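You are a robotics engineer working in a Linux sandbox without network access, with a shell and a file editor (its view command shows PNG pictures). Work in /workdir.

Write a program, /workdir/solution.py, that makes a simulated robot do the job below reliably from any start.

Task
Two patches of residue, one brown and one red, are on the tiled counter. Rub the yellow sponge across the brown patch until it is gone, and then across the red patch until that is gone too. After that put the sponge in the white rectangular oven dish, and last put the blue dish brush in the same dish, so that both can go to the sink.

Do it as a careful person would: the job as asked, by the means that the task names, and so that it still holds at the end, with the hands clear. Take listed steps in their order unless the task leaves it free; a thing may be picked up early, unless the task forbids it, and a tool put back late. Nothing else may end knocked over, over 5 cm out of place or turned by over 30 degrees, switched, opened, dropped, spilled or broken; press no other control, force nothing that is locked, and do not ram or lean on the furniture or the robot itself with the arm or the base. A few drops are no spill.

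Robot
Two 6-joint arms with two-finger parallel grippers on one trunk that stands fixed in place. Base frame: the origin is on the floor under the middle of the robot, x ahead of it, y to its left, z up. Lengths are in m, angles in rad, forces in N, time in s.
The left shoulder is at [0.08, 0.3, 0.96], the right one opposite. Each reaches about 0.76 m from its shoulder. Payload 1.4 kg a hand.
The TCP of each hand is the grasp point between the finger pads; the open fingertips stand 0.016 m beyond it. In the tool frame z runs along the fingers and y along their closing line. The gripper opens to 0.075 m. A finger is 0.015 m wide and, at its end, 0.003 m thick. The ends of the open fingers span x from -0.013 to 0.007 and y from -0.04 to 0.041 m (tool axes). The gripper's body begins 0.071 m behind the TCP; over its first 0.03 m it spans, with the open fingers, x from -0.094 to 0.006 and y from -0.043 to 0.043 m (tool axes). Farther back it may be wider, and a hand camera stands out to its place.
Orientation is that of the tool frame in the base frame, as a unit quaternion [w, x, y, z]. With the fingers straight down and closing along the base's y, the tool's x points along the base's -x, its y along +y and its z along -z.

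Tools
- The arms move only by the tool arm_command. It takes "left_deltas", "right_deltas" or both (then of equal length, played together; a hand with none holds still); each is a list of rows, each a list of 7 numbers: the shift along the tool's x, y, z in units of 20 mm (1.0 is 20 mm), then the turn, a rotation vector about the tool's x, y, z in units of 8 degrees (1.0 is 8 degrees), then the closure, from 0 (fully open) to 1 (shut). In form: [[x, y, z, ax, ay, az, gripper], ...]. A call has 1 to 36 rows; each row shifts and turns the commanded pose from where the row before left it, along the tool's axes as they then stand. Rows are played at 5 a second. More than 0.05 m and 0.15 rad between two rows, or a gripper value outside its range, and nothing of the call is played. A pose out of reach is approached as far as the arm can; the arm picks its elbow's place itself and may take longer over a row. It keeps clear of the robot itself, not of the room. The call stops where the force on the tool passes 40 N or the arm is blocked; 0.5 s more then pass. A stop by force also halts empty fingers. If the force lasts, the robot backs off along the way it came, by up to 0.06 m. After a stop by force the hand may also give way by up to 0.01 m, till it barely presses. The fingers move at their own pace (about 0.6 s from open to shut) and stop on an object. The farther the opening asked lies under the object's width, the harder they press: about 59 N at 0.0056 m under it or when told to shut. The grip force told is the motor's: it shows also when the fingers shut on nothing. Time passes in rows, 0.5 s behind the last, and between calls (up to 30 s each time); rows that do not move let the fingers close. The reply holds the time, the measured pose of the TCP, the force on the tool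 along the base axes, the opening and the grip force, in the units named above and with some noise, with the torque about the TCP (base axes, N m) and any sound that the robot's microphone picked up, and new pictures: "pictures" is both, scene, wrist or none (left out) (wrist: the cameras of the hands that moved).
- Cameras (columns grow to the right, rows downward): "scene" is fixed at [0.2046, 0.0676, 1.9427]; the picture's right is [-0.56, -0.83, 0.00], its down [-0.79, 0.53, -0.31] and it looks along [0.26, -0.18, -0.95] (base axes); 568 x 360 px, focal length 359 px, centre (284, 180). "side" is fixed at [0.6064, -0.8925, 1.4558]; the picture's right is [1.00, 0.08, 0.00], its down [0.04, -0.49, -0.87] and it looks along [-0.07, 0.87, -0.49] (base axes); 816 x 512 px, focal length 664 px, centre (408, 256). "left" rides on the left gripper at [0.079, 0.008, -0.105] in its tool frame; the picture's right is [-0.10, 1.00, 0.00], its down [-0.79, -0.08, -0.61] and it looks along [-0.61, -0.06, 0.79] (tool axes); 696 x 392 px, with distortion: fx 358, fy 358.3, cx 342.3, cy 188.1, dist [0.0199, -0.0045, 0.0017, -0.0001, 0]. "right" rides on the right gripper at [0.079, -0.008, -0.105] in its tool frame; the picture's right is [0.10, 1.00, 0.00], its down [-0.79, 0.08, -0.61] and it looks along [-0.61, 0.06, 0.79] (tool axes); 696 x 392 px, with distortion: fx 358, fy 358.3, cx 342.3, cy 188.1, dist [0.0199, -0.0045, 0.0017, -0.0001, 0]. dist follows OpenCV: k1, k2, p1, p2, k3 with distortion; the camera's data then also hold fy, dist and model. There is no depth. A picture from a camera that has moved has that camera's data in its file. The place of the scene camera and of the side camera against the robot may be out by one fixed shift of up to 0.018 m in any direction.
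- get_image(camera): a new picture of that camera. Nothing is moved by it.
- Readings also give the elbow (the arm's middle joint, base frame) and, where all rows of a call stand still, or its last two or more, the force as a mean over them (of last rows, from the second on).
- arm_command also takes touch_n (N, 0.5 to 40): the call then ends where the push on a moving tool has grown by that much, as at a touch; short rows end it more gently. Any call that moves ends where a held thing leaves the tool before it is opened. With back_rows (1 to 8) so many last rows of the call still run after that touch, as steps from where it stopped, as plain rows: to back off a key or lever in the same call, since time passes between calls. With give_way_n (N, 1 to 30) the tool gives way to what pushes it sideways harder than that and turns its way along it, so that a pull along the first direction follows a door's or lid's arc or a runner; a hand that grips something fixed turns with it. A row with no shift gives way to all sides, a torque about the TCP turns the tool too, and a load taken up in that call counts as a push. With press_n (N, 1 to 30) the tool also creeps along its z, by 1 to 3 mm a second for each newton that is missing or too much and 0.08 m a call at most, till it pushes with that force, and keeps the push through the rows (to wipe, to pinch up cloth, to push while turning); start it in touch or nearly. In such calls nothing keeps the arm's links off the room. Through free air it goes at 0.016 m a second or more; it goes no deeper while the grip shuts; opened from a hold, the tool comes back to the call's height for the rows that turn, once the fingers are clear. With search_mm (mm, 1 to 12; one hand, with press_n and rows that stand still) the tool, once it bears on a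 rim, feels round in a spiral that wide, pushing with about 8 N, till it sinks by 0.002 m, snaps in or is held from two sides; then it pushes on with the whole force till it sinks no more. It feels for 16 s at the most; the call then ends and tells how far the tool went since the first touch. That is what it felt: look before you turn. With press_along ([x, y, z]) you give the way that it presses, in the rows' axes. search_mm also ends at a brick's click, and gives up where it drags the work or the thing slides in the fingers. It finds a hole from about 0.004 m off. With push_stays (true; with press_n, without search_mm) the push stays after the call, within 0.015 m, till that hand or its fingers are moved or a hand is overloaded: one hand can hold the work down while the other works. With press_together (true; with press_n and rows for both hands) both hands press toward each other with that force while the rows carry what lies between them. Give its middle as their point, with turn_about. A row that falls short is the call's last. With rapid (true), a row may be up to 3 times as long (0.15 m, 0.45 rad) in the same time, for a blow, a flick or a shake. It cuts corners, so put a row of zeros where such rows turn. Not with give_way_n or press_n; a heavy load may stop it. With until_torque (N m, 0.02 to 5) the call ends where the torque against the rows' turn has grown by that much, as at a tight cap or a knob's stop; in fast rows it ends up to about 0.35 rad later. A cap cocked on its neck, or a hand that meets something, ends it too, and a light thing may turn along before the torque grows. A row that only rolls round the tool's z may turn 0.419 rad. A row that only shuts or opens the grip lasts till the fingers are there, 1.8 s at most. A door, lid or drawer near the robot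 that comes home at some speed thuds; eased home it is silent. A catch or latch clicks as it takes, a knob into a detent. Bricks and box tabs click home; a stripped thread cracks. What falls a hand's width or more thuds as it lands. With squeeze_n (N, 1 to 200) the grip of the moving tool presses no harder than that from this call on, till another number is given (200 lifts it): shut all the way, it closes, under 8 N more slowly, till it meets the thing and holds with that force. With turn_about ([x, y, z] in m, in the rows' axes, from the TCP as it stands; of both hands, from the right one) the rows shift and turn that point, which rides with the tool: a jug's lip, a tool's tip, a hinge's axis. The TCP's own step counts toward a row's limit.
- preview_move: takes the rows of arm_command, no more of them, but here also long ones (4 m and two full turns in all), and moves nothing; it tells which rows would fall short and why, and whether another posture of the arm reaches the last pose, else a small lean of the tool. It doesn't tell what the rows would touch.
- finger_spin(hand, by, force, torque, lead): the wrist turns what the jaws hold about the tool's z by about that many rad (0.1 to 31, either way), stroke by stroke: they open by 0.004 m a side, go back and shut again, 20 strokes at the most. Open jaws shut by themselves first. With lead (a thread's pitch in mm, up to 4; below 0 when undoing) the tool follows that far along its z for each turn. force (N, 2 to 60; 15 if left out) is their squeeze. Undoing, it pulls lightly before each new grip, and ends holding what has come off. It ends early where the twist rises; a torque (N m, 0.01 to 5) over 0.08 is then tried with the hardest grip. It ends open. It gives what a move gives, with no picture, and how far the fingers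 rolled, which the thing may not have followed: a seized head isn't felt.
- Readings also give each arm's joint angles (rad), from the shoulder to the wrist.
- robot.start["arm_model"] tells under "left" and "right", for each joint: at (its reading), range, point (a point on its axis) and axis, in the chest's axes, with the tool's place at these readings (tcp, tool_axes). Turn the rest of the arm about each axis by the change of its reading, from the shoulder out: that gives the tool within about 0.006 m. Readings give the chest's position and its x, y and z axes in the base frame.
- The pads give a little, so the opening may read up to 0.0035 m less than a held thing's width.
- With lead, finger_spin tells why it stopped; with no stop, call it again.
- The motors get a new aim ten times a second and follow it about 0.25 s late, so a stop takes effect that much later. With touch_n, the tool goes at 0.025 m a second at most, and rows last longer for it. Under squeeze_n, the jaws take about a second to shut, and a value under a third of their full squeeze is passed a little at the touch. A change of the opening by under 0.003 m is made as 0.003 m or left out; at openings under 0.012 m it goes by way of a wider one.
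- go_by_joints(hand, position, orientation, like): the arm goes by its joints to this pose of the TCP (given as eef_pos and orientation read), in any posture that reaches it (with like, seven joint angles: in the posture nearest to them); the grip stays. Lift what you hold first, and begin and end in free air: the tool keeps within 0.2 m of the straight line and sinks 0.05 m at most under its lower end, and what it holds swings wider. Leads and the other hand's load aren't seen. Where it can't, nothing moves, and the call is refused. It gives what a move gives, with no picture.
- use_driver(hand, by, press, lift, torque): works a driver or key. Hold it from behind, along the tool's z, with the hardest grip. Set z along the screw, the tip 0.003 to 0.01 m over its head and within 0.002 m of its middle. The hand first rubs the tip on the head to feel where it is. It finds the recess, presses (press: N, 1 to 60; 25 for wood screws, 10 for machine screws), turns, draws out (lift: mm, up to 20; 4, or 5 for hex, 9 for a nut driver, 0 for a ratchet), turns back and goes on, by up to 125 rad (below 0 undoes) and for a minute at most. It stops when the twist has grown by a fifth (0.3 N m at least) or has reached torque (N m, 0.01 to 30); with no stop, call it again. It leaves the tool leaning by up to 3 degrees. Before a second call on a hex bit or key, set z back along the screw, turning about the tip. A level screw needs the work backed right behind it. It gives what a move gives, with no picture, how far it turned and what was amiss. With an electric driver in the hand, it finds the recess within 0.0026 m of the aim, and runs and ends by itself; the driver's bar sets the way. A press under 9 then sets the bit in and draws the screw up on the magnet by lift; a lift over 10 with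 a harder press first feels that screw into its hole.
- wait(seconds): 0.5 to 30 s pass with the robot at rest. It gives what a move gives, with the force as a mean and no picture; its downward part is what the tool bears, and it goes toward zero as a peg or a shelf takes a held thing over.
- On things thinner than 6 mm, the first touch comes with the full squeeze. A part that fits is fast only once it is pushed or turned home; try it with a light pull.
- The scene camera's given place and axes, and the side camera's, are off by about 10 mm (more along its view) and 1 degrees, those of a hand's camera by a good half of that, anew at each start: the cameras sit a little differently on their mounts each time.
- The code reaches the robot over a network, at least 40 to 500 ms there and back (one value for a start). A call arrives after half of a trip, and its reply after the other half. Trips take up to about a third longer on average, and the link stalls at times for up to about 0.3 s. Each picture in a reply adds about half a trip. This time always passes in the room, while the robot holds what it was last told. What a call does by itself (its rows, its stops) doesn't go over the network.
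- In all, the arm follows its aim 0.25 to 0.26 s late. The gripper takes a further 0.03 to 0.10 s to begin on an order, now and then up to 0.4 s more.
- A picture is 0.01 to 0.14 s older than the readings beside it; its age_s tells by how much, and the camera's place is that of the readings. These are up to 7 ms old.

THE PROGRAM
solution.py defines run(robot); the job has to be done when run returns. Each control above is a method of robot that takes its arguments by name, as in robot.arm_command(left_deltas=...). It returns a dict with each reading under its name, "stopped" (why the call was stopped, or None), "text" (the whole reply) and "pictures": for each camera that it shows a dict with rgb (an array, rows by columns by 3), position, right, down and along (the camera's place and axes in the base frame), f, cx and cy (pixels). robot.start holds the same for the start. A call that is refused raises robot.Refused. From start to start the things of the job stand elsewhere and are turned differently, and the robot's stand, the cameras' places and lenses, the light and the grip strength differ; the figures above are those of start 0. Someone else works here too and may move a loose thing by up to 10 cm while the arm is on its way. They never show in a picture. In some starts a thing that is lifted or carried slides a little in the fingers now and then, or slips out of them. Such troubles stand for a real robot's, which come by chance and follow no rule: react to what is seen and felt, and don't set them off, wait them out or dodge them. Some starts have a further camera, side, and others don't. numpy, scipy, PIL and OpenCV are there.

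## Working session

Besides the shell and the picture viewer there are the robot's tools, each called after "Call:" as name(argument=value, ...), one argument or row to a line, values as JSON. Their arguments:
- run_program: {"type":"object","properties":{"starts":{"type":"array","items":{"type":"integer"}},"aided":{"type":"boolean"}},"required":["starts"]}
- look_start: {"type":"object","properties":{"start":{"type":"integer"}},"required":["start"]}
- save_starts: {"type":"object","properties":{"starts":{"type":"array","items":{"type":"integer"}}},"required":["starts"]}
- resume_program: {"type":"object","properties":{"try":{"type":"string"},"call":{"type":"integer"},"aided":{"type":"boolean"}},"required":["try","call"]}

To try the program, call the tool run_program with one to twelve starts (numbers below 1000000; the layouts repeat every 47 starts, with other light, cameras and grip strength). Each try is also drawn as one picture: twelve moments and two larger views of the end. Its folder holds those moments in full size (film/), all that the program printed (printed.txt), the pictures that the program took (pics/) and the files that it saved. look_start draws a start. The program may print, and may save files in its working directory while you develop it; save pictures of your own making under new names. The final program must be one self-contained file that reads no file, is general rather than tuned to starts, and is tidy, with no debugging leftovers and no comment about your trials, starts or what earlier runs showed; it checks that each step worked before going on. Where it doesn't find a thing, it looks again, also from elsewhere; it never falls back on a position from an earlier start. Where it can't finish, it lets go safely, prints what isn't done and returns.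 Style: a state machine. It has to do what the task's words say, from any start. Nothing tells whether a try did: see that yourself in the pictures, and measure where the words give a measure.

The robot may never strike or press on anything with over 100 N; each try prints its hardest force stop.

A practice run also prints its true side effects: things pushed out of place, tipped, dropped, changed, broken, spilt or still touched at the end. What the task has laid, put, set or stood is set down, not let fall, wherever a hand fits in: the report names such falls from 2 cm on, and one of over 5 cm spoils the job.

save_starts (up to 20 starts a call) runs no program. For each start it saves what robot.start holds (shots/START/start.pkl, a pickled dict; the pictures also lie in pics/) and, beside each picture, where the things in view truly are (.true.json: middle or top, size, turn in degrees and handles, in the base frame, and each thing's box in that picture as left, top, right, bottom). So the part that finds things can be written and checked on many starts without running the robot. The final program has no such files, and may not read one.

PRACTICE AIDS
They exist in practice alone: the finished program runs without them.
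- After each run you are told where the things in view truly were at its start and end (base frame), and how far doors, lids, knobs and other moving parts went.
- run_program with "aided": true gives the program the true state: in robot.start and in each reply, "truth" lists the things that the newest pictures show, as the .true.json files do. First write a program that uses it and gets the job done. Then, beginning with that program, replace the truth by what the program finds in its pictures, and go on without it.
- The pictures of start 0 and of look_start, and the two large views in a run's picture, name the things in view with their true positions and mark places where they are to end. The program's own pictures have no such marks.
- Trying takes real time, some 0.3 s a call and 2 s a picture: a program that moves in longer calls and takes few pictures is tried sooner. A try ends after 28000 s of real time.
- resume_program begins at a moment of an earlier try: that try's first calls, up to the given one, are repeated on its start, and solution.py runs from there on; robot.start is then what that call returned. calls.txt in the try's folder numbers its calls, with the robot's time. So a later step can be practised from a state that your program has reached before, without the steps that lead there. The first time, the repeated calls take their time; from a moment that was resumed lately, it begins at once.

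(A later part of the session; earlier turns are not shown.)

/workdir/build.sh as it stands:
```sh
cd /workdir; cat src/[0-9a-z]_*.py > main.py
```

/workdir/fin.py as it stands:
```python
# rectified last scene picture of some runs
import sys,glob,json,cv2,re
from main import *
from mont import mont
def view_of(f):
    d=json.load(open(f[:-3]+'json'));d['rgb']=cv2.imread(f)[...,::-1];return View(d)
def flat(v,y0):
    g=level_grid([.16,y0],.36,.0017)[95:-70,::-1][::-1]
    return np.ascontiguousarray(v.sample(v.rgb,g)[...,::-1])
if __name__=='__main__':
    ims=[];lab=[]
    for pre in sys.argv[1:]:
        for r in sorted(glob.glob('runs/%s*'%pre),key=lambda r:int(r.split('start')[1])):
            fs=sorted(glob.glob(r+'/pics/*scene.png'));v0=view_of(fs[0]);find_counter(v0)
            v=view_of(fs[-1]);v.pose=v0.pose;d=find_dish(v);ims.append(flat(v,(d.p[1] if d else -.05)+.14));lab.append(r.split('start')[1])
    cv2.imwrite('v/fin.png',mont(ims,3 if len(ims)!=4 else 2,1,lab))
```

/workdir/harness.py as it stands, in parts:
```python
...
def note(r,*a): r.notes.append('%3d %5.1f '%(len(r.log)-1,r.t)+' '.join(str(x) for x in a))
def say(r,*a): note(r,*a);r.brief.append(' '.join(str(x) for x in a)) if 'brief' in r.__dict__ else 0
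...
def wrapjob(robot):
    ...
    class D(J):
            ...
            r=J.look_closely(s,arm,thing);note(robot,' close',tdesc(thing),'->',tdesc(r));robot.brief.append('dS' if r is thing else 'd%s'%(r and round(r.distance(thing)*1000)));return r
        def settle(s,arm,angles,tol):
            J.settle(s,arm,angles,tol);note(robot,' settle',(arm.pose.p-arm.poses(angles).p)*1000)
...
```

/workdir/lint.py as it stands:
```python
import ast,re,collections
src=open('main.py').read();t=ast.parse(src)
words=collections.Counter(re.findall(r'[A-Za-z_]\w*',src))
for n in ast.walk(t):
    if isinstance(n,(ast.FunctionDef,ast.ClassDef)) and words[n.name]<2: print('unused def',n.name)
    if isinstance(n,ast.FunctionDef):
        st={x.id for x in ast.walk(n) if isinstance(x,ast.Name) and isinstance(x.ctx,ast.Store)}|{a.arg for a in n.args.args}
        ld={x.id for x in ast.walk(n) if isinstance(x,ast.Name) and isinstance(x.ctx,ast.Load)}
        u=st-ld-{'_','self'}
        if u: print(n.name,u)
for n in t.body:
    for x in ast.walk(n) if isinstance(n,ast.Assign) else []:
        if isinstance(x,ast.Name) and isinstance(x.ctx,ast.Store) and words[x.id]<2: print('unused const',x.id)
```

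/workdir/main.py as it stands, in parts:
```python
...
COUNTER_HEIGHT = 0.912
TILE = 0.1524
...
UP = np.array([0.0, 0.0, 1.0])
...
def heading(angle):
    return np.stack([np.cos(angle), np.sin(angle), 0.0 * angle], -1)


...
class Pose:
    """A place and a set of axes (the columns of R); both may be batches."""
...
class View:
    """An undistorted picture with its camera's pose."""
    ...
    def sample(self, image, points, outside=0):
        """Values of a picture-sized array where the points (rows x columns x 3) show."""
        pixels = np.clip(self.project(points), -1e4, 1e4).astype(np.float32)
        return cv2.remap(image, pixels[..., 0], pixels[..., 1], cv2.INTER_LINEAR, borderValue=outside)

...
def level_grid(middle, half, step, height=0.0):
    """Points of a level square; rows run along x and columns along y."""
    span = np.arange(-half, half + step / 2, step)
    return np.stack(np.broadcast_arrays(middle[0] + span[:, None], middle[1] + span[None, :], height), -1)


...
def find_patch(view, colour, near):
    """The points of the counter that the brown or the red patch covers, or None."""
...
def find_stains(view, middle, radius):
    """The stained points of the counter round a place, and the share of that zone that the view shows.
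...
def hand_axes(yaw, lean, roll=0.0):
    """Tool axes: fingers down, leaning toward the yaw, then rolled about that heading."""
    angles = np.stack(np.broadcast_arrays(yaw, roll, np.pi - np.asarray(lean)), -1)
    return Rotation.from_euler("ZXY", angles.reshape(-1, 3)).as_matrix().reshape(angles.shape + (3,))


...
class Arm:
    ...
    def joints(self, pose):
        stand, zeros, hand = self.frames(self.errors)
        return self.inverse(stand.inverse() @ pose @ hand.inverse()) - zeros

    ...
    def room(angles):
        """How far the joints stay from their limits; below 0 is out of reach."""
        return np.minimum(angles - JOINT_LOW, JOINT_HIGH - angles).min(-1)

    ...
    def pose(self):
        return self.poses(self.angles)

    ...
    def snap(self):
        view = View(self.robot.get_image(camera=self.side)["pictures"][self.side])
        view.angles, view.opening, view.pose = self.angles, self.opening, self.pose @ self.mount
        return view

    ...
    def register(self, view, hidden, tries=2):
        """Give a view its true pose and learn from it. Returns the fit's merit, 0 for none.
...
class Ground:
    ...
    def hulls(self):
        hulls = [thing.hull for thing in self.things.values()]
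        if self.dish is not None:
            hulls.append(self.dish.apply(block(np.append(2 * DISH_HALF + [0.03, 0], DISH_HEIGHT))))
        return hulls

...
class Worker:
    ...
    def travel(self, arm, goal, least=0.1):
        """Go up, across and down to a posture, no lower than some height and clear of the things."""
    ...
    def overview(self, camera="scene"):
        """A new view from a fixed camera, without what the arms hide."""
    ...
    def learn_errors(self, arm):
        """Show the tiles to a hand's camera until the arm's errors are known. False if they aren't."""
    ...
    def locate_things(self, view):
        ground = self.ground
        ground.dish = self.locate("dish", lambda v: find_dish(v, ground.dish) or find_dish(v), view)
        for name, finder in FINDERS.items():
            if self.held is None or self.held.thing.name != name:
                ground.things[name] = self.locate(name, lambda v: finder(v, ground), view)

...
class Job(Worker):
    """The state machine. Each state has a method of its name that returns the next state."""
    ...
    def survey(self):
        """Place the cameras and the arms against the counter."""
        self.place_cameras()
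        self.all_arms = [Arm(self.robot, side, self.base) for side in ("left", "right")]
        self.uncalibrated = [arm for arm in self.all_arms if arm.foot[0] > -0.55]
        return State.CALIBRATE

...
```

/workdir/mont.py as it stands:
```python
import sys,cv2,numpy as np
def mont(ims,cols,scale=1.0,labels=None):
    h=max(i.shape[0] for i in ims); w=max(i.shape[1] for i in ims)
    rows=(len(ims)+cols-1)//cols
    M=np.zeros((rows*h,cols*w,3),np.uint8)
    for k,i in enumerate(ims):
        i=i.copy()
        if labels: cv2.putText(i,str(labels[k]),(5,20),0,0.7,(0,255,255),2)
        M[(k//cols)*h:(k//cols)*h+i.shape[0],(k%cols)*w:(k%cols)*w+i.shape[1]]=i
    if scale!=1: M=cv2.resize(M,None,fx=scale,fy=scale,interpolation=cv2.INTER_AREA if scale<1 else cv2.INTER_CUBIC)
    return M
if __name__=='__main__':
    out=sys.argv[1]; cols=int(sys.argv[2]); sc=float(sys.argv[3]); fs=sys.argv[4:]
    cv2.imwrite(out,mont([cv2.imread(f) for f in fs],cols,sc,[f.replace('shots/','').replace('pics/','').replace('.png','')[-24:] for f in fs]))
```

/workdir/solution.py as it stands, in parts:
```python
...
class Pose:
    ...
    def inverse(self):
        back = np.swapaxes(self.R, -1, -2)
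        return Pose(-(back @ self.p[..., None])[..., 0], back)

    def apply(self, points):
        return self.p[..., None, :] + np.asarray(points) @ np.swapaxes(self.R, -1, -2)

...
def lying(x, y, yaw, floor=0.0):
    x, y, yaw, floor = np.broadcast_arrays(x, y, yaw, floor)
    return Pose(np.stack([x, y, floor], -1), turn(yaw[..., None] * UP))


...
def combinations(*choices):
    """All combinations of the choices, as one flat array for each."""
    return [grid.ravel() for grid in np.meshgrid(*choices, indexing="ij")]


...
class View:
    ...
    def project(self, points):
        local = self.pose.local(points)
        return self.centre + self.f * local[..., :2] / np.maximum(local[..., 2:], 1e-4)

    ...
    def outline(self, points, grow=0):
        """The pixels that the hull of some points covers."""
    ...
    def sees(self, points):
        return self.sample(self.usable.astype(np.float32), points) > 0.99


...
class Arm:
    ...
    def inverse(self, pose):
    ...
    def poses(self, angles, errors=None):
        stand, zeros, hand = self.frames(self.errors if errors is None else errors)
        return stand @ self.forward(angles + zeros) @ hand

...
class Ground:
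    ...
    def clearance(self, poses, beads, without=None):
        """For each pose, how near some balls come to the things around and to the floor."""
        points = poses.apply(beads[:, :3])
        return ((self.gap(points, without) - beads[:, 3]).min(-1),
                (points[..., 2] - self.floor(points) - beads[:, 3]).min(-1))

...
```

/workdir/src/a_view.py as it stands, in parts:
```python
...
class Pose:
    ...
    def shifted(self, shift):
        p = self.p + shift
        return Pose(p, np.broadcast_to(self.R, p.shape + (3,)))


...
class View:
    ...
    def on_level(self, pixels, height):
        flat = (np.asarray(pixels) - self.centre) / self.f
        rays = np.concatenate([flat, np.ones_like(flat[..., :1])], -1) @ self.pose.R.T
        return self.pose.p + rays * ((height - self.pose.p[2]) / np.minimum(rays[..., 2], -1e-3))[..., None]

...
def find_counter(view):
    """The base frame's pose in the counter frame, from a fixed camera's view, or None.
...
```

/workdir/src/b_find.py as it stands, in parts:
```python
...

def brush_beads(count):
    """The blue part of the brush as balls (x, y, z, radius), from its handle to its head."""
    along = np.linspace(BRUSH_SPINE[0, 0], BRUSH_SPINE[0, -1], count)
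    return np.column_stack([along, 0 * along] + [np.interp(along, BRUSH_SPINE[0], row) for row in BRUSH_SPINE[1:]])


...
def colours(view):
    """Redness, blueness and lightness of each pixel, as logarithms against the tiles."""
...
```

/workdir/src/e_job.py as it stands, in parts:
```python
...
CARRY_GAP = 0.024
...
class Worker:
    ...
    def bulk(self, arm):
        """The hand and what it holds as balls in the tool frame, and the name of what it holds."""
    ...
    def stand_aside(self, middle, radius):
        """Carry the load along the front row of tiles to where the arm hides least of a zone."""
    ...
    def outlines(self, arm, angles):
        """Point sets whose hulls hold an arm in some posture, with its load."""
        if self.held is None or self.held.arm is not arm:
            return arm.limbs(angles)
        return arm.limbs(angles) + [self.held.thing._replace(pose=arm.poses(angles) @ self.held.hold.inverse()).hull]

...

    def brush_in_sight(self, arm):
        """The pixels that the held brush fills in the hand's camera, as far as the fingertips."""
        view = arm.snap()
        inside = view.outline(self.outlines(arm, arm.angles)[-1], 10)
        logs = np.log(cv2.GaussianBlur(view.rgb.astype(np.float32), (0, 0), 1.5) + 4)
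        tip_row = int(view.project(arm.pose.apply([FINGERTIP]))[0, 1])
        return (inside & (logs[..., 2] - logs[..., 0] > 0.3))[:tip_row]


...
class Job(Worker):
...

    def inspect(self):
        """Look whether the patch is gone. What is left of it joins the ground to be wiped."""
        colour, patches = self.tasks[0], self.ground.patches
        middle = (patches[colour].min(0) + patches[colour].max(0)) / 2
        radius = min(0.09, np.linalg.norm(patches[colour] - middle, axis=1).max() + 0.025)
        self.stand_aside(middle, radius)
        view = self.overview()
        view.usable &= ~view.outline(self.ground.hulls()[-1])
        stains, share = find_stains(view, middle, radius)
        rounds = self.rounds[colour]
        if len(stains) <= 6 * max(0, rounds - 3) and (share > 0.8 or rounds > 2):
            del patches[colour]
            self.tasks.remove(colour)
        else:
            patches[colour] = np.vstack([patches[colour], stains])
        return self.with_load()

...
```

View /workdir/v/a.png

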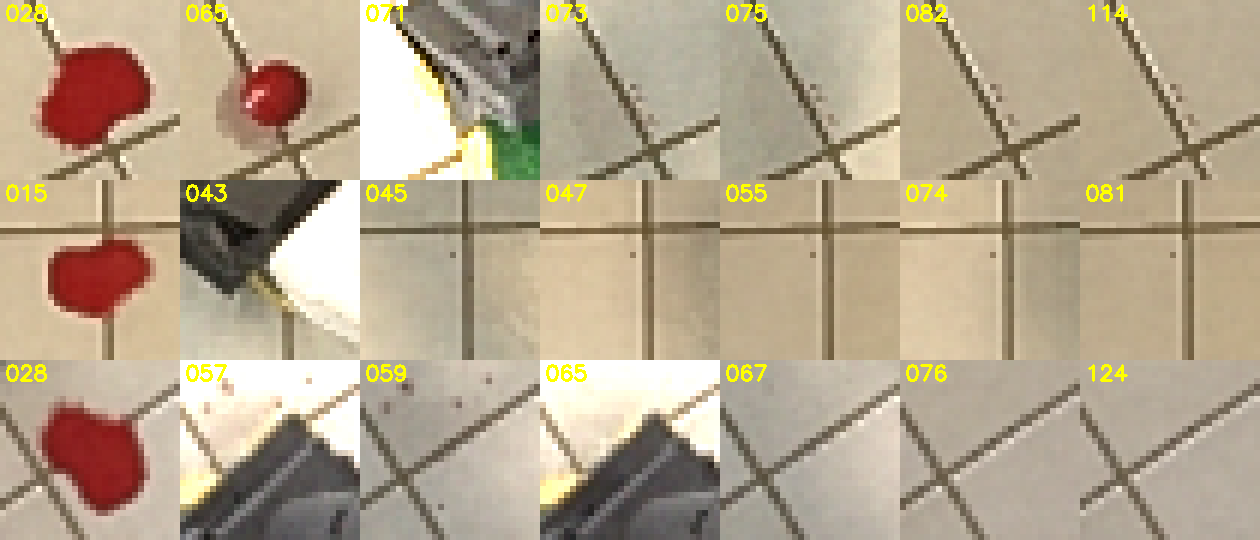

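```bash
cd /workdir && cp solution.py final_v1.py && cat > closeup.py <<'E'
# dev: after a finished try, photograph the wiped ground with a hand camera
import main as M
from main import *
class R:
    def __init__(s,r):
        s.r=r;s.Refused=r.Refused;s.start=dict(r.wait(seconds=.5));s.start['pictures']={c:r.get_image(camera=c)['pictures'][c] for c in('scene','left','right')}
    def __getattr__(s,n): return getattr(s.r,n)
def run(robot):
    j=Job(R(robot));j.survey();v=j.overview();j.locate_things(v)
    d=j.ground.dish.p;y=TILE*np.round((d[1]+.37)/TILE)
    red=np.array([.148,y+.005,0]);brown=np.array([.035,y-.145,0])
    arm=min(j.uncalibrated,key=lambda a:np.linalg.norm(a.foot-red));j.learn_errors(arm);ims=[]
    for t in(red,brown):
        sw=np.arctan2(*(t-arm.foot)[1::-1])
        for lean in(.1,.2,.3,.4,.5):
            q=arm.joints(Pose(t-(.035+.25*lean)*heading(sw)+.09*UP,hand_axes(sw,lean)))
            if arm.room(q)>.1: break
        j.travel(arm,q);w=arm.snap();arm.register(w,j.ground.hulls())
        im=w.sample(w.rgb,level_grid(t,.1,.0005)[::-1,::-1]);ims.append(im[...,::-1])
    cv2.imwrite('close.png',np.hstack(ims))
E
echo "from closeup import run" > /tmp/stub.py; sed -i '1i import sys; sys.path.insert(0, "/workdir")' /tmp/stub.py; cat runs/020_start135/solution.py; cp /tmp/stub.py solution.py; for r in 021_start239 022_start249 021_start235 022_start255; do tail -1 runs/$r/calls.txt; done
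```

```text
import sys; sys.path.insert(0,'/workdir')
from harness import run
94 197.2 s get_image
63 146.3 s get_image
81 184.4 s get_image
83 188.3 s get_image
```

Call:
resume_program(
  try="021_start239",
  call=94,
  aided=true,
)

```text
start 239: the program ran to its end; ended at 229 s after 19 calls; force stops 0; side effects: none; picture: runs/023_start239/film.png
truly, at the start (base frame, m): sponge middle [0.549, 0.056, 0.928]; oven dish middle [0.55, -0.12, 0.942], turned 0.0 degrees; dish brush middle [0.549, -0.34, 0.932], turned -174.0 degrees; left front burner knob middle [0.364, -0.645, 0.832], turned to 128.0 degrees (shut 0.0, open 170.0); glass pot lid middle [0.48, 0.65, 0.949], turned -90.0 degrees; left rear burner knob middle [0.364, -0.755, 0.832], turned to 128.0 degrees (shut 0.0, open 170.0); top drawer middle [0.578, -0.335, 0.78], slid to 0.0 (shut 0.0, open 0.475)
truly, at the end (base frame, m): sponge middle [0.492, -0.096, 0.934]; oven dish middle [0.55, -0.12, 0.942], turned 0.0 degrees; dish brush middle [0.543, -0.162, 0.938], turned -170.0 degrees; left front burner knob middle [0.364, -0.645, 0.832], turned to 128.0 degrees (shut 0.0, open 170.0); left rear burner knob middle [0.364, -0.755, 0.832], turned to 128.0 degrees (shut 0.0, open 170.0); raw poblano pepper middle [0.739, 0.242, 0.941], turned 11.0 degrees; dinner plate middle [0.745, 0.215, 0.924], turned -90.0 degrees; raw poblano pepper middle [0.755, 0.189, 0.942], turned -170.0 degrees; top drawer middle [0.578, -0.335, 0.78], slid to 0.0 (shut 0.0, open 0.475)
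truly, parts that move: left front burner knob turns from 0 (shut) to 170 (open) degrees: 128 at the start, 128 to 128 on the way, 128 at the end; left rear burner knob turns from 0 (shut) to 170 (open) degrees: 128 at the start, 128 to 128 on the way, 128 at the end; top drawer slides from 0 (shut) to 475 (open) mm: 0 at the start, 0 to 0 on the way, 0 at the end; second drawer slides from 0 (shut) to 475 (open) mm: 0 at the start, 0 to 0 on the way, 0 at the end; kitchen scale tare button slides from 0 (shut) to 2 (open) mm: -0 at the start, -0 to -0 on the way, -0 at the end; right pan cupboard door turns from 0 (shut) to 108 (open) degrees: 0 at the start, 0 to 0 on the way, 0 at the end; third drawer slides from 0 (shut) to 475 (open) mm: 0 at the start, 0 to 0 on the way, 0 at the end
```

Call:
resume_program(
  try="022_start249",
  call=63,
  aided=true,
)

```text
start 249: the program ran to its end; ended at 183 s after 19 calls; force stops 0; side effects: none; picture: runs/024_start249/film.png
truly, at the start (base frame, m): sponge middle [0.474, -0.431, 0.928]; oven dish middle [0.381, -0.581, 0.942], turned -40.0 degrees; dish brush middle [0.113, -0.696, 0.932], turned 41.0 degrees; top drawer middle [0.207, -0.752, 0.78], slid to 0.0 (shut 0.0, open 0.475)
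truly, at the end (base frame, m): sponge middle [0.341, -0.512, 0.934]; oven dish middle [0.381, -0.581, 0.942], turned -40.0 degrees; dish brush middle [0.372, -0.589, 0.938], turned 165.0 degrees; raw poblano pepper middle [0.703, -0.506, 0.942], turned 145.0 degrees; dinner plate middle [0.714, -0.481, 0.924], turned -135.0 degrees; raw poblano pepper middle [0.729, -0.458, 0.941], turned -34.0 degrees
truly, parts that move: top drawer slides from 0 (shut) to 475 (open) mm: 0 at the start, 0 to 0 on the way, 0 at the end; second drawer slides from 0 (shut) to 475 (open) mm: 0 at the start, 0 to 0 on the way, 0 at the end; left front burner knob turns from 0 (shut) to 170 (open) degrees: 128 at the start, 128 to 128 on the way, 128 at the end; right pan cupboard door turns from 0 (shut) to 108 (open) degrees: 0 at the start, 0 to 0 on the way, 0 at the end; left rear burner knob turns from 0 (shut) to 170 (open) degrees: 128 at the start, 128 to 128 on the way, 128 at the end; third drawer slides from 0 (shut) to 475 (open) mm: 0 at the start, 0 to 0 on the way, 0 at the end
```

Call:
resume_program(
  try="021_start235",
  call=81,
  aided=true,
)

```text
start 235: the program ran to its end; ended at 217 s after 19 calls; force stops 0; side effects: none; picture: runs/025_start235/film.png
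truly, at the start (base frame, m): sponge middle [0.531, 0.105, 0.928]; oven dish middle [0.607, -0.146, 0.942], turned -165.0 degrees; dish brush middle [0.604, -0.37, 0.932], turned -10.0 degrees; left front burner knob middle [0.364, -0.645, 0.832], turned to 128.0 degrees (shut 0.0, open 170.0); left rear burner knob middle [0.364, -0.755, 0.832], turned to 128.0 degrees (shut 0.0, open 170.0); glass pot lid middle [0.48, 0.65, 0.949], turned -90.0 degrees; top drawer middle [0.578, -0.335, 0.78], slid to 0.0 (shut 0.0, open 0.475); raw poblano pepper middle [0.739, 0.242, 0.941], turned 11.0 degrees
truly, at the end (base frame, m): sponge middle [0.534, -0.142, 0.934]; oven dish middle [0.607, -0.146, 0.942], turned -165.0 degrees; dish brush middle [0.611, -0.175, 0.938], turned 35.0 degrees; left front burner knob middle [0.364, -0.645, 0.832], turned to 128.0 degrees (shut 0.0, open 170.0); left rear burner knob middle [0.364, -0.755, 0.832], turned to 128.0 degrees (shut 0.0, open 170.0); raw poblano pepper middle [0.739, 0.242, 0.941], turned 11.0 degrees; dinner plate middle [0.745, 0.215, 0.924], turned -90.0 degrees; raw poblano pepper middle [0.755, 0.189, 0.942], turned -170.0 degrees; top drawer middle [0.578, -0.335, 0.78], slid to 0.0 (shut 0.0, open 0.475)
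truly, parts that move: left front burner knob turns from 0 (shut) to 170 (open) degrees: 128 at the start, 128 to 128 on the way, 128 at the end; left rear burner knob turns from 0 (shut) to 170 (open) degrees: 128 at the start, 128 to 128 on the way, 128 at the end; top drawer slides from 0 (shut) to 475 (open) mm: 0 at the start, 0 to 0 on the way, 0 at the end; kitchen scale tare button slides from 0 (shut) to 2 (open) mm: -0 at the start, -0 to -0 on the way, -0 at the end; second drawer slides from 0 (shut) to 475 (open) mm: 0 at the start, 0 to 0 on the way, 0 at the end; right pan cupboard door turns from 0 (shut) to 108 (open) degrees: 0 at the start, 0 to 0 on the way, 0 at the end; dial turns from 0 (shut) to 355 (open) degrees: 0 at the start, 0 to 0 on the way, 0 at the end; third drawer slides from 0 (shut) to 475 (open) mm: 0 at the start, 0 to 0 on the way, 0 at the end
```

```bash
cd /workdir && python - <<'E'
import glob,cv2,numpy as np
fs=sorted(glob.glob('runs/02[3-9]*/close.png'));print(fs)
from mont import mont
cv2.imwrite('v/a.png',mont([cv2.imread(f) for f in fs],2,.8,[f.split('/')[1] for f in fs]))
E
```

```text
['runs/023_start239/close.png', 'runs/024_start249/close.png', 'runs/025_start235/close.png']
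```

View /workdir/v/a.png

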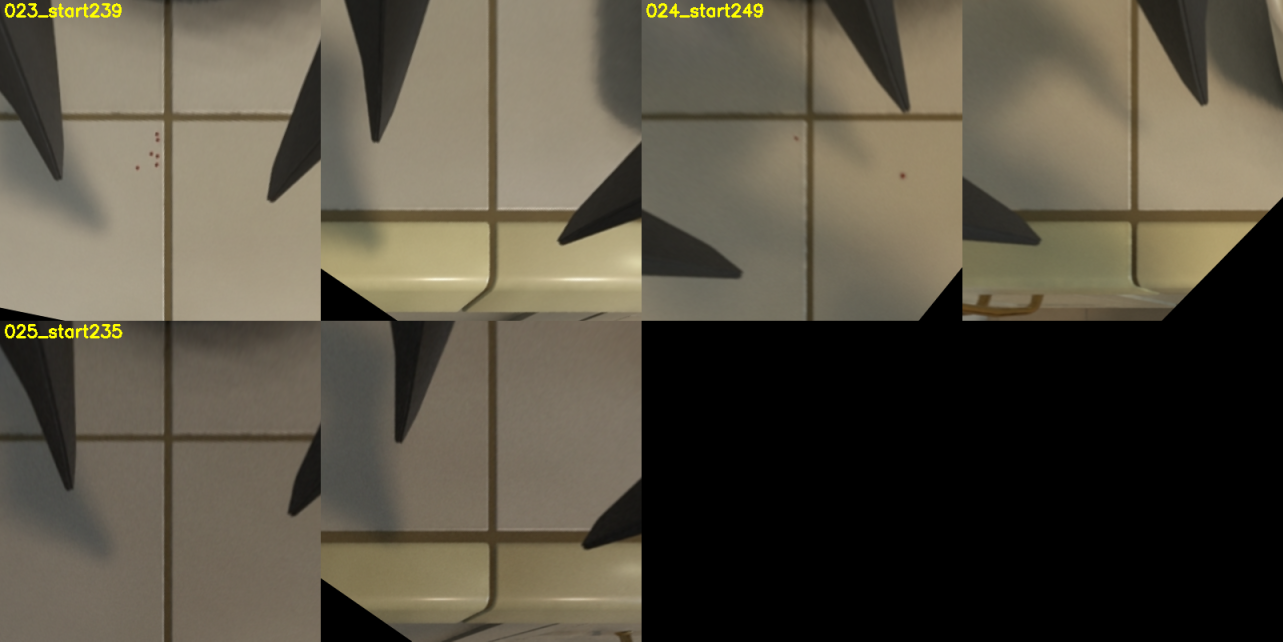

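```bash
cd /workdir && cat > t38.py <<'E'
# droplets in wrist pictures: strength of the colour measure, against the background
import sys,glob
from fin import *
for r in sys.argv[1:]:
    for f in sorted(glob.glob(r+'/pics/*left.png')+glob.glob(r+'/pics/*right.png'))[-6:]:
        v=view_of(f);l=np.log(cv2.GaussianBlur(v.rgb.astype(np.float32),(0,0),.8)+4)
        m=(l[...,0]-l[...,1])+.5*(l[...,2]-l[...,1]);m=m-cv2.blur(m,(21,21))
        v.pose=v.given.shifted(-COUNTER_HEIGHT*UP);P=v.on_level(v.pixels,0.);d=np.linalg.norm(P-v.pose.p,axis=-1)
        ok=(d<.42)&(cv2.erode((l[...,1]>np.percentile(l[...,1],80)-.8).astype(np.uint8),np.ones((9,9)))>0)|((d<.42)&(m>.15)&(l[...,0]>np.percentile(l[...,0],80)-.8))
        pk=(m==cv2.dilate(m,np.ones((5,5))))&ok;i=np.argsort(-m[pk])[:9]
        print(f[5:8],f[-13:-4],'sd %.3f'%m[ok].std(),' '.join('%.2f@%.0f'%(a,b*100) for a,b in zip(m[pk][i],d[pk][i])))
E
python t38.py runs/023_* runs/024_* runs/025_*
cat > t39.py <<'E'
# where specks lay after the red patch's first round
import sys,glob
from fin import *
for r in sorted(glob.glob('runs/018_*')+glob.glob('runs/02[12]_*')):
    fs=sorted(glob.glob(r+'/pics/*scene.png'));v0=view_of(fs[0]);find_counter(v0)
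    v=view_of(fs[2]);v.pose=v0.pose;p=find_patch(v,'red',np.array([.15,v.on_level(v.centre,0.)[1]+.1,0]))
    if p is None: continue
    mid=p.mean(0);o=[]
    for f in fs[3:]:
        v=view_of(f);v.pose=v0.pose;st,_=find_stains(v,mid,.085)
        if 0<len(st)<60: d=(st-mid)*1000;o.append('%d[x%.0f..%.0f y%.0f..%.0f]'%(len(st),d[:,0].min(),d[:,0].max(),d[:,1].min(),d[:,1].max()))
    if o: print(r[-3:],' '.join(o[:3]))
E
python t39.py
```

```text
023 /128_left sd 0.006 0.10@33 0.08@32 0.08@32 0.08@32 0.07@32 0.04@23 0.03@23 0.03@24 0.03@23
023 /131_left sd 0.008 0.25@26 0.25@26 0.23@26 0.23@26 0.21@27 0.19@27 0.05@28 0.04@26 0.04@29
023 /133_left sd 0.009 0.33@27 0.32@26 0.32@26 0.31@26 0.28@27 0.27@26 0.03@37 0.03@33 0.03@24
023 /135_left sd 0.007 0.21@25 0.21@24 0.21@24 0.20@25 0.20@25 0.19@26 0.03@28 0.02@27 0.02@36
023 /138_left sd 0.006 0.18@25 0.18@26 0.17@24 0.16@25 0.15@25 0.03@27 0.02@31 0.02@27 0.02@24
023 /140_left sd 0.008 0.21@31 0.16@30 0.14@30 0.13@30 0.11@30 0.05@19 0.05@19 0.04@32 0.04@33
024 094_right sd 0.012 0.19@24 0.19@33 0.19@32 0.19@24 0.19@33 0.19@25 0.18@24 0.18@32 0.18@33
024 096_right sd 0.018 0.23@23 0.22@23 0.22@24 0.22@24 0.22@23 0.21@23 0.20@24 0.20@25 0.20@23
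024 099_right sd 0.005 0.03@25 0.03@25 0.03@23 0.03@24 0.02@24 0.02@30 0.02@35 0.02@33 0.02@28
024 101_right sd 0.015 0.20@24 0.19@24 0.19@25 0.19@24 0.19@24 0.19@24 0.19@25 0.19@24 0.18@25
024 104_right sd 0.007 0.28@23 0.16@42 0.10@27 0.03@33 0.03@24 0.03@31 0.03@24 0.03@41 0.03@23
024 106_right sd 0.010 0.26@27 0.26@27 0.22@27 0.14@32 0.09@33 0.08@26 0.07@33 0.06@34 0.06@32
025 /114_left sd 0.008 0.05@24 0.05@25 0.04@25 0.04@27 0.04@25 0.04@26 0.04@24 0.04@28 0.04@24
025 /117_left sd 0.008 0.04@25 0.04@26 0.04@25 0.04@25 0.04@37 0.04@26 0.03@30 0.03@24 0.03@32
025 /119_left sd 0.008 0.04@36 0.04@38 0.04@40 0.04@26 0.03@32 0.03@28 0.03@22 0.03@34 0.03@38
025 /121_left sd 0.008 0.04@42 0.03@38 0.03@30 0.03@41 0.03@38 0.03@29 0.03@24 0.03@36 0.03@28
025 /124_left sd 0.008 0.03@29 0.03@19 0.03@37 0.03@24 0.03@29 0.03@33 0.03@33 0.03@34 0.03@23
025 /126_left sd 0.009 0.05@39 0.05@21 0.05@30 0.05@40 0.04@24 0.04@19 0.04@28 0.04@35 0.04@26
109 30[x-58..18 y-42..6]
116 14[x-64..18 y-32..32]
118 16[x-42..14 y-40..-20]
119 7[x-64..6 y-34..26]
120 9[x-22..20 y-42..-22]
121 21[x-58..4 y-42..14]
122 12[x8..12 y-34..-26]
123 7[x-20..-4 y-26..20] 2[x84..84 y2..4]
124 25[x-26..34 y-40..2]
125 21[x-8..16 y-42..-28]
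126 7[x-46..-40 y-6..-4]
127 7[x-32..-16 y-18..-16]
235 19[x-38..16 y-46..-14]
236 13[x-64..-18 y-18..18] 2[x76..76 y2..4] 3[x76..78 y2..4]
237 31[x-56..84 y-46..20] 1[x84..84 y10..10]
238 5[x-24..20 y-36..44]
239 1[x-4..-4 y2..2] 2[x-4..-2 y2..4] 2[x-4..-2 y2..4]
240 16[x-16..18 y-36..18] 1[x84..84 y8..8]
241 56[x-38..84 y-74..26] 3[x84..84 y6..10]
242 9[x-54..12 y-26..16]
243 6[x6..18 y-38..-34]
244 5[x-28..-24 y-18..-16]
245 21[x-34..16 y-44..-18]
246 1[x-56..-56 y12..12]
247 25[x-44..34 y-42..30] 1[x84..84 y10..10]
248 32[x-50..18 y-46..82]
249 4[x-12..-10 y-64..-62] 4[x-12..-10 y-64..-62] 7[x-12..-8 y-66..-62]
250 8[x-34..34 y-42..40] 34[x-54..-36 y-70..-44]
251 8[x-56..18 y-34..34]
252 13[x4..16 y-40..14] 4[x78..80 y-24..-22]
253 15[x-68..18 y-30..16]
254 15[x-32..12 y-34..30]
255 17[x-34..-4 y-30..-14]
256 29[x-60..16 y-18..40]
257 20[x-64..2 y-42..18]
258 9[x2..14 y-46..6]
```

```bash
cd /workdir && grep -ho "stains [0-9]* share [0-9.]*" runs/018_*/printed.txt | wc -l; for f in runs/018_*/printed.txt; do grep -o "stains [0-9]*" $f | cut -d' ' -f2 | tr '\n' ' '; echo -n '| '; done; echo
python - <<'E'
def rep(p,a,b):
    s=open(p).read();assert s.count(a)==1,(p,a);open(p,'w').write(s.replace(a,b))
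open('src/b_find.py','a').write('''def find_drops(view):
    """The points of the counter where a close view shows red drops."""
    red, blue, light = colours(view)
    tint = cv2.GaussianBlur(red + 0.5 * blue, (0, 0), 0.55)
    around = cv2.blur(np.maximum(tint, -0.06), (21, 21))
    points = view.on_level(view.pixels[view.usable & (tint > around + 0.085) & (tint > 0.04) & (light > -1.2)], 0.0)
    return points[np.linalg.norm(points - view.pose.p, axis=1) < CLOSE_UP + 0.04]


''')
rep('src/b_find.py','''def brush_beads(count):''','''CLOSE_UP = 0.29  # from how far a hand's camera shows a single drop


def brush_beads(count):''')
rep('src/e_job.py','''    def brush_in_sight(self, arm):''','''    def seek_smears(self, middle, radius):
        """The stained points in a zone, and the share of it that the scene camera shows."""
        self.stand_aside(middle, radius)
        view = self.overview()
        view.usable &= ~view.outline(self.ground.hulls()[-1])
        return find_stains(view, middle, radius)

    def look_past_load(self, arm):
        view, load = arm.snap(), self.outlines(arm, arm.angles)[-1]
        arm.register(view, self.ground.hulls() + [load])
        view.usable &= ~view.outline(load, 15)
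        return view

    def vantage(self, arm, view, points):
        """The posture in which a view like a given one from the hand shows most of some points close up."""
        middle = points.mean(0)
        back, aside, height, twist, lean = combinations(np.arange(0, 0.13, 0.03), np.arange(-0.12, 0.13, 0.03),
                                                        [0.07, 0.1], np.arange(-2, 3) * 0.3, np.arange(4) * 0.15)
        yaw = np.arctan2(*(middle - arm.foot)[1::-1]) + twist
        frames = lying(middle[0], middle[1], yaw, height) @ lying(-back, aside, 0)
        postures = arm.joints(Pose(frames.p, hand_axes(yaw, lean)))
        gap, over = self.ground.clearance(arm.poses(postures), *self.bulk(arm))
        postures = np.vstack([arm.angles, postures[(arm.room(postures) > 0.1) & (gap > CARRY_GAP) & (over > 0.035)]])
        local = (arm.poses(postures) @ arm.mount).inverse().apply(points)
        shown = view.sees(view.pose.apply(local)) & (np.linalg.norm(local, axis=-1) < CLOSE_UP - 0.005)
        return postures[(shown.mean(1) - 0.03 * abs(postures - arm.angles).sum(1)).argmax()]

    def seek_drops(self, middle, radius):
        """The red drops in a zone, and the share of it that the hand's camera shows in a few looks."""
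        arm, zone = self.held.arm, level_grid(middle, radius, 0.01).reshape(-1, 3)
        zone = zone[np.linalg.norm(zone - middle, axis=1) < radius]
        unseen, drops, view = zone, np.zeros((0, 3)), self.look_past_load(arm)
        for _ in range(4):
            self.travel(arm, self.vantage(arm, view, unseen), 0.04)
            view = self.look_past_load(arm)
            drops = np.vstack([drops, find_drops(view)])
            unseen = unseen[~view.sees(unseen[None])[0] | (np.linalg.norm(unseen - view.pose.p, axis=1) > CLOSE_UP)]
            if len(unseen) < 0.02 * len(zone):
                break
        return drops[np.linalg.norm(drops - middle, axis=1) < radius], 1 - len(unseen) / len(zone)

    def brush_in_sight(self, arm):''')
s=open('src/e_job.py').read()
old=s[s.index('    def inspect(self):'):s.index('        rounds = self.rounds[colour]\n')]
rep('src/e_job.py',old,'''    def inspect(self):
        """Look whether the patch is gone: the brown one fades, the red one leaves drops. What is left is wiped."""
        colour, patches = self.tasks[0], self.ground.patches
        middle = (patches[colour].min(0) + patches[colour].max(0)) / 2
        radius = np.linalg.norm(patches[colour] - middle, axis=1).max()
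        if colour == "brown":
            stains, share = self.seek_smears(middle, min(0.09, radius + 0.025))
        else:
            stains, share = self.seek_drops(middle, min(0.105, radius + 0.055))
''')
rep('harness.py','''        def settle(s,arm,angles,tol):''','''        def seek_drops(s,m,rad):
            n=len(robot.log);st,sh=J.seek_drops(s,m,rad);k=sum(l[0]=='get_image' for l in robot.log[n:])-1
            say(robot,'drops %d/%.2f/r%.0f/k%d'%(len(st),sh,rad*1000,k));note(robot,' at',np.unique(((st-m)[:,:2]*200).round()*5,axis=0).tolist());return st,sh
        def seek_smears(s,m,rad):
            st,sh=J.seek_smears(s,m,rad);say(robot,'smear %d/%.2f'%(len(st),sh));return st,sh
        def look_past_load(s,arm):
            v=J.look_past_load(s,arm);p=s.ground.patches['red'][:200].mean(0);im=v.rgb[...,::-1].copy();im[~v.usable]//=2
            for q in v.project(find_drops(v)): cv2.circle(im,tuple(int(a) for a in q),9,(255,255,0),1)
            cv2.imwrite('look%03d.png'%len(robot.log),im);return v
        def settle(s,arm,angles,tol):''')
E
sh build.sh; awk 'length>120{print FILENAME": "FNR": "length}' src/*.py; python lint.py | grep -v "unused def"; cp runs/020_start135/solution.py solution.py; tail -32 src/b_find.py | head -22
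```

```text
35
0 23 0 | 0 2 0 | 0 17 0 | 0 6 0 | 0 10 0 | 0 17 0 | 0 12 0 | 0 10 0 | 0 25 0 | 0 21 0 | 0 0 | 0 9 0 | 
        mask = (abs(blue) < 0.12 + 0.3 * red) & (red > 0.5)
    patches = [view.on_level(view.pixels[blob], 0.0) for blob in blobs(view, tidy(mask, 3), 0.0005, 0.008)]
    patches = [points for points in patches if np.linalg.norm(points.mean(0) - near) < 0.45]
    return min(patches, key=lambda points: np.linalg.norm(points.mean(0) - near), default=None)


def find_stains(view, middle, radius):
    """The stained points of the counter round a place, and the share of that zone that the view shows.

    A smear is redder or browner than the tiling; a speck, too small to show its colour, is darker.
    """
    red, blue, light = colours(view)
    grid = level_grid(middle, 0.13, 0.002)
    seen = view.sees(grid) & (grid[..., 0] > -0.012)
    tint = np.ma.array(view.sample((red - 0.6 * blue).astype(np.float32), grid), mask=~seen)
    for axis in (1, 0):
        tint = tint - np.ma.median(tint, axis, keepdims=True)
    dark = view.sample((-light - 0.5 * blue).astype(np.float32), grid)
    speck = dark - np.maximum(median_filter(dark, (1, 15)), median_filter(dark, (15, 1)))
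    off_grout = np.minimum(*(abs(grid[..., i] - nearest_line(grid[..., i], i)) for i in (0, 1))) > 0.007
    zone = (np.linalg.norm(grid - middle, axis=-1) < radius) & (grid[..., 0] > -0.004)
    stained = (tint.filled(0) > 0.17) | (off_grout & (speck > 0.07) & (grid[..., 0] > 0))
```

Call:
run_program(
  starts=[239,249],
  aided=true,
)

```text
start 239: the program ran to its end; ended at 222 s after 101 calls; force stops 0; side effects: none; picture: runs/026_start239/film.png
truly, at the start (base frame, m): sponge middle [0.549, 0.056, 0.928]; oven dish middle [0.55, -0.12, 0.942], turned 0.0 degrees; dish brush middle [0.549, -0.34, 0.932], turned -174.0 degrees; left front burner knob middle [0.364, -0.645, 0.832], turned to 128.0 degrees (shut 0.0, open 170.0); glass pot lid middle [0.48, 0.65, 0.949], turned -90.0 degrees; left rear burner knob middle [0.364, -0.755, 0.832], turned to 128.0 degrees (shut 0.0, open 170.0); top drawer middle [0.578, -0.335, 0.78], slid to 0.0 (shut 0.0, open 0.475)
truly, at the end (base frame, m): sponge middle [0.476, -0.097, 0.934]; oven dish middle [0.55, -0.12, 0.942], turned 0.0 degrees; dish brush middle [0.546, -0.147, 0.938], turned -159.0 degrees; left front burner knob middle [0.364, -0.645, 0.832], turned to 128.0 degrees (shut 0.0, open 170.0); glass pot lid middle [0.48, 0.65, 0.949], turned -90.0 degrees; left rear burner knob middle [0.364, -0.755, 0.832], turned to 128.0 degrees (shut 0.0, open 170.0); top drawer middle [0.578, -0.335, 0.78], slid to 0.0 (shut 0.0, open 0.475)
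truly, parts that move: left front burner knob turns from 0 (shut) to 170 (open) degrees: 128 at the start, 128 to 128 on the way, 128 at the end; left rear burner knob turns from 0 (shut) to 170 (open) degrees: 128 at the start, 128 to 128 on the way, 128 at the end; top drawer slides from 0 (shut) to 475 (open) mm: 0 at the start, 0 to 0 on the way, 0 at the end; second drawer slides from 0 (shut) to 475 (open) mm: 0 at the start, 0 to 0 on the way, 0 at the end; kitchen scale tare button slides from 0 (shut) to 2 (open) mm: -0 at the start, -0 to -0 on the way, -0 at the end; dial turns from 0 (shut) to 355 (open) degrees: 0 at the start, 0 to 0 on the way, 0 at the end
REVI [l 1.7 l30 r-0 o1] DRAW d7 REVI [l 1.2 l45 r0 o-7] TAKE d4 d4 g7 WIPE g8 smear 0/1.00 WIPE g7 drops 358/0.98/r82/k3 WIPE g7 drops 0/0.98/r104/k4 STOW REVI [r 0.2 l21 r0 o-11 s-0] TAKE d3 d0 g40 STOW REVI Done: t=222

start 249: the program ran to its end; ended at 168 s after 74 calls; force stops 0; side effects: none; picture: runs/026_start249/film.png
truly, at the start (base frame, m): sponge middle [0.474, -0.431, 0.928]; oven dish middle [0.381, -0.581, 0.942], turned -40.0 degrees; dish brush middle [0.113, -0.696, 0.932], turned 41.0 degrees; top drawer middle [0.207, -0.752, 0.78], slid to 0.0 (shut 0.0, open 0.475)
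truly, at the end (base frame, m): sponge middle [0.341, -0.514, 0.934]; oven dish middle [0.381, -0.581, 0.942], turned -40.0 degrees; dish brush middle [0.376, -0.591, 0.938], turned 164.0 degrees; left front burner knob middle [-0.163, -0.82, 0.832], turned to 128.0 degrees (shut 0.0, open 170.0); top drawer middle [0.207, -0.752, 0.78], slid to 0.0 (shut 0.0, open 0.475)
truly, parts that move: top drawer slides from 0 (shut) to 475 (open) mm: 0 at the start, 0 to 0 on the way, 0 at the end; second drawer slides from 0 (shut) to 475 (open) mm: 0 at the start, 0 to 0 on the way, 0 at the end; left front burner knob turns from 0 (shut) to 170 (open) degrees: 128 at the start, 128 to 128 on the way, 128 at the end; right pan cupboard door turns from 0 (shut) to 108 (open) degrees: 0 at the start, 0 to 0 on the way, 0 at the end; left rear burner knob turns from 0 (shut) to 170 (open) degrees: 128 at the start, 128 to 128 on the way, 128 at the end
REVI [r 3.3 l30 r-4 o-5] TAKE d1 d5 g5 WIPE g6 smear 0/1.00 WIPE g6 drops 0/0.99/r81/k3 STOW REVI [r 0.1 l12 r0 o-11 s-0] TAKE dNone TAKE: the brush doesn't show where it lay RECO REVI [r 0.1 l12 r0 o-11 s-0] TAKE d4 d3 g42 STOW REVI Done: t=167
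```

```bash
cd /workdir && python - <<'E'
import glob,cv2
from mont import mont
fs=sorted(glob.glob('runs/026_start239/look*.png'))+sorted(glob.glob('runs/026_start249/look*.png'))[1:]
cv2.imwrite('v/a.png',mont([cv2.imread(f) for f in fs],3,.62,[f[14:17]+f[-8:-4] for f in fs]))
E
grep " at " runs/026_start239/notes.txt | cut -c1-700
```

```text
 59 135.4  at [[-45.0, -20.0], [-40.0, -20.0], [-40.0, -15.0], [-35.0, -20.0], [-35.0, -15.0], [-15.0, -15.0], [-10.0, -15.0], [-5.0, -20.0], [0.0, -30.0], [0.0, -25.0], [-0.0, -20.0], [5.0, -30.0], [15.0, 40.0], [20.0, 5.0], [20.0, 40.0], [30.0, 0.0], [35.0, 0.0]]
 72 167.2  at []
```

View /workdir/v/a.png

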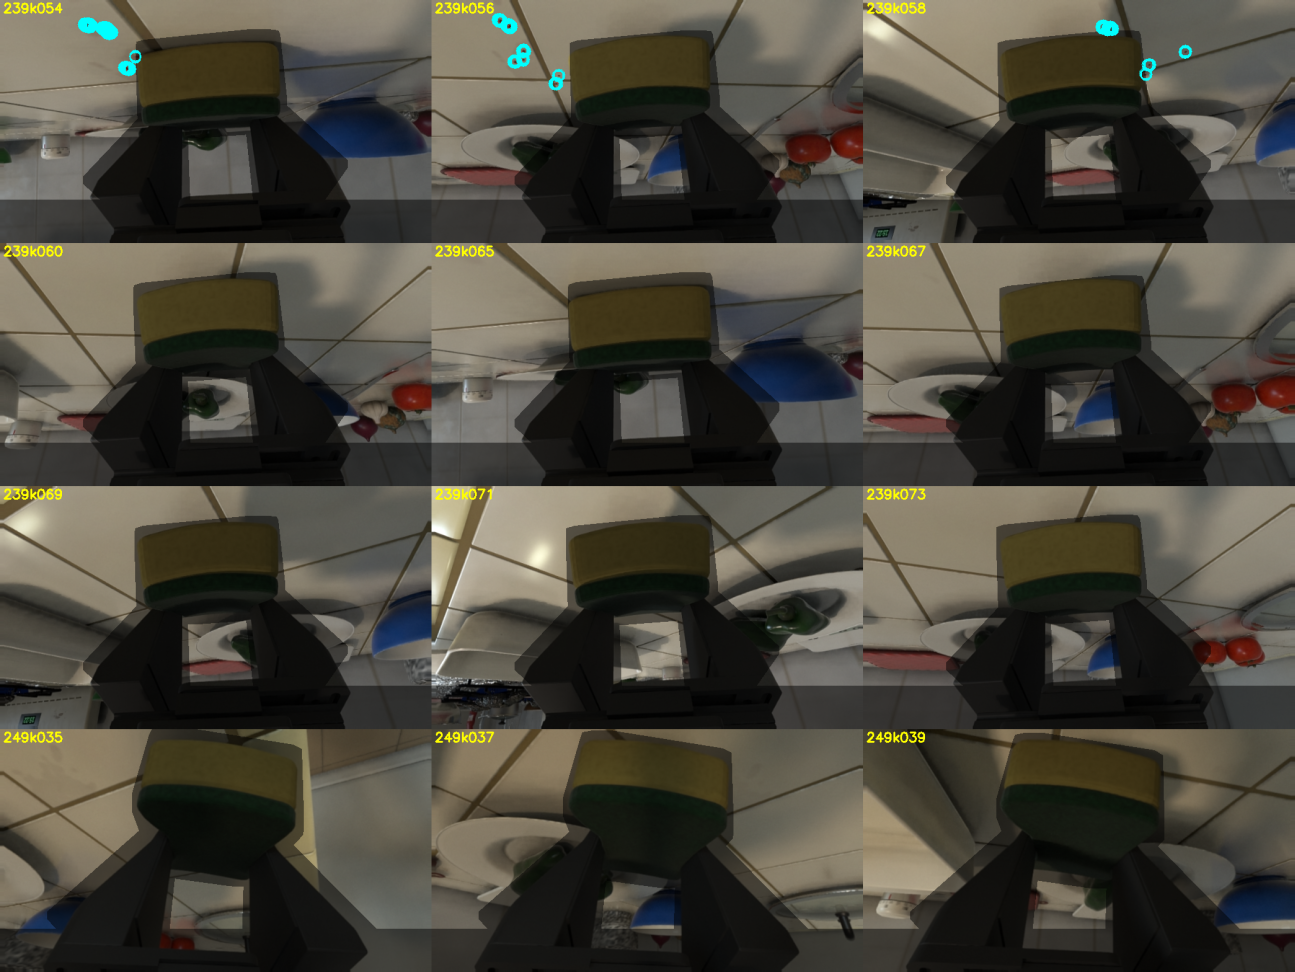

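```bash
cd /workdir && python - <<'E'
import glob,cv2,numpy as np
from mont import mont
fs=sorted(glob.glob('runs/026_start249/look*.png'))
ims=[np.clip(cv2.imread(f)[:260]*1.5,0,255).astype(np.uint8) for f in fs]
cv2.imwrite('v/a.png',mont(ims,2,.9,[f[-7:-4] for f in fs]))
E
```

```text
(no output)
```

View /workdir/v/a.png

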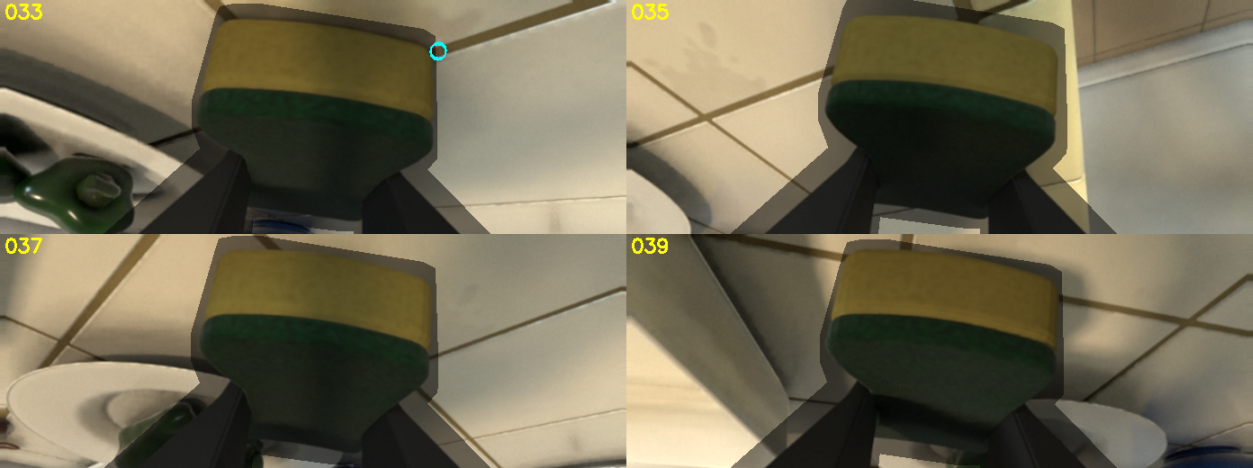

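```bash
cd /workdir && ls runs/026_start249/pics | grep right.png | tr '\n' ' '; python - <<'E'
import pickle,cv2,numpy as np
from main import *
L=pickle.load(open('runs/026_start249/log.pkl','rb'))
v=View(L[32][2]['pictures']['right'])
c=v.rgb[25:95,440:540,::-1]
l=np.log(cv2.GaussianBlur(v.rgb.astype(np.float32),(0,0),.8)+4);m=(l[...,0]-l[...,1])+.5*(l[...,2]-l[...,1]);m-=np.median(m[:200,520:])
a=cv2.resize(np.clip(c*1.6,0,255).astype(np.uint8),None,fx=6,fy=6,interpolation=0)
b=cv2.resize(np.clip(128+m[25:95,440:540]*800,0,255).astype(np.uint8),None,fx=6,fy=6,interpolation=0)
cv2.imwrite('v/a.png',np.hstack([a,np.dstack([b]*3)]))
E
```

```text
000_right.png 005_right.png 007_right.png 010_right.png 012_right.png 020_right.png 022_right.png 043_right.png 046_right.png 048_right.png 051_right.png 065_right.png 073_right.png 075_right.png 082_right.png 084_right.png 
```

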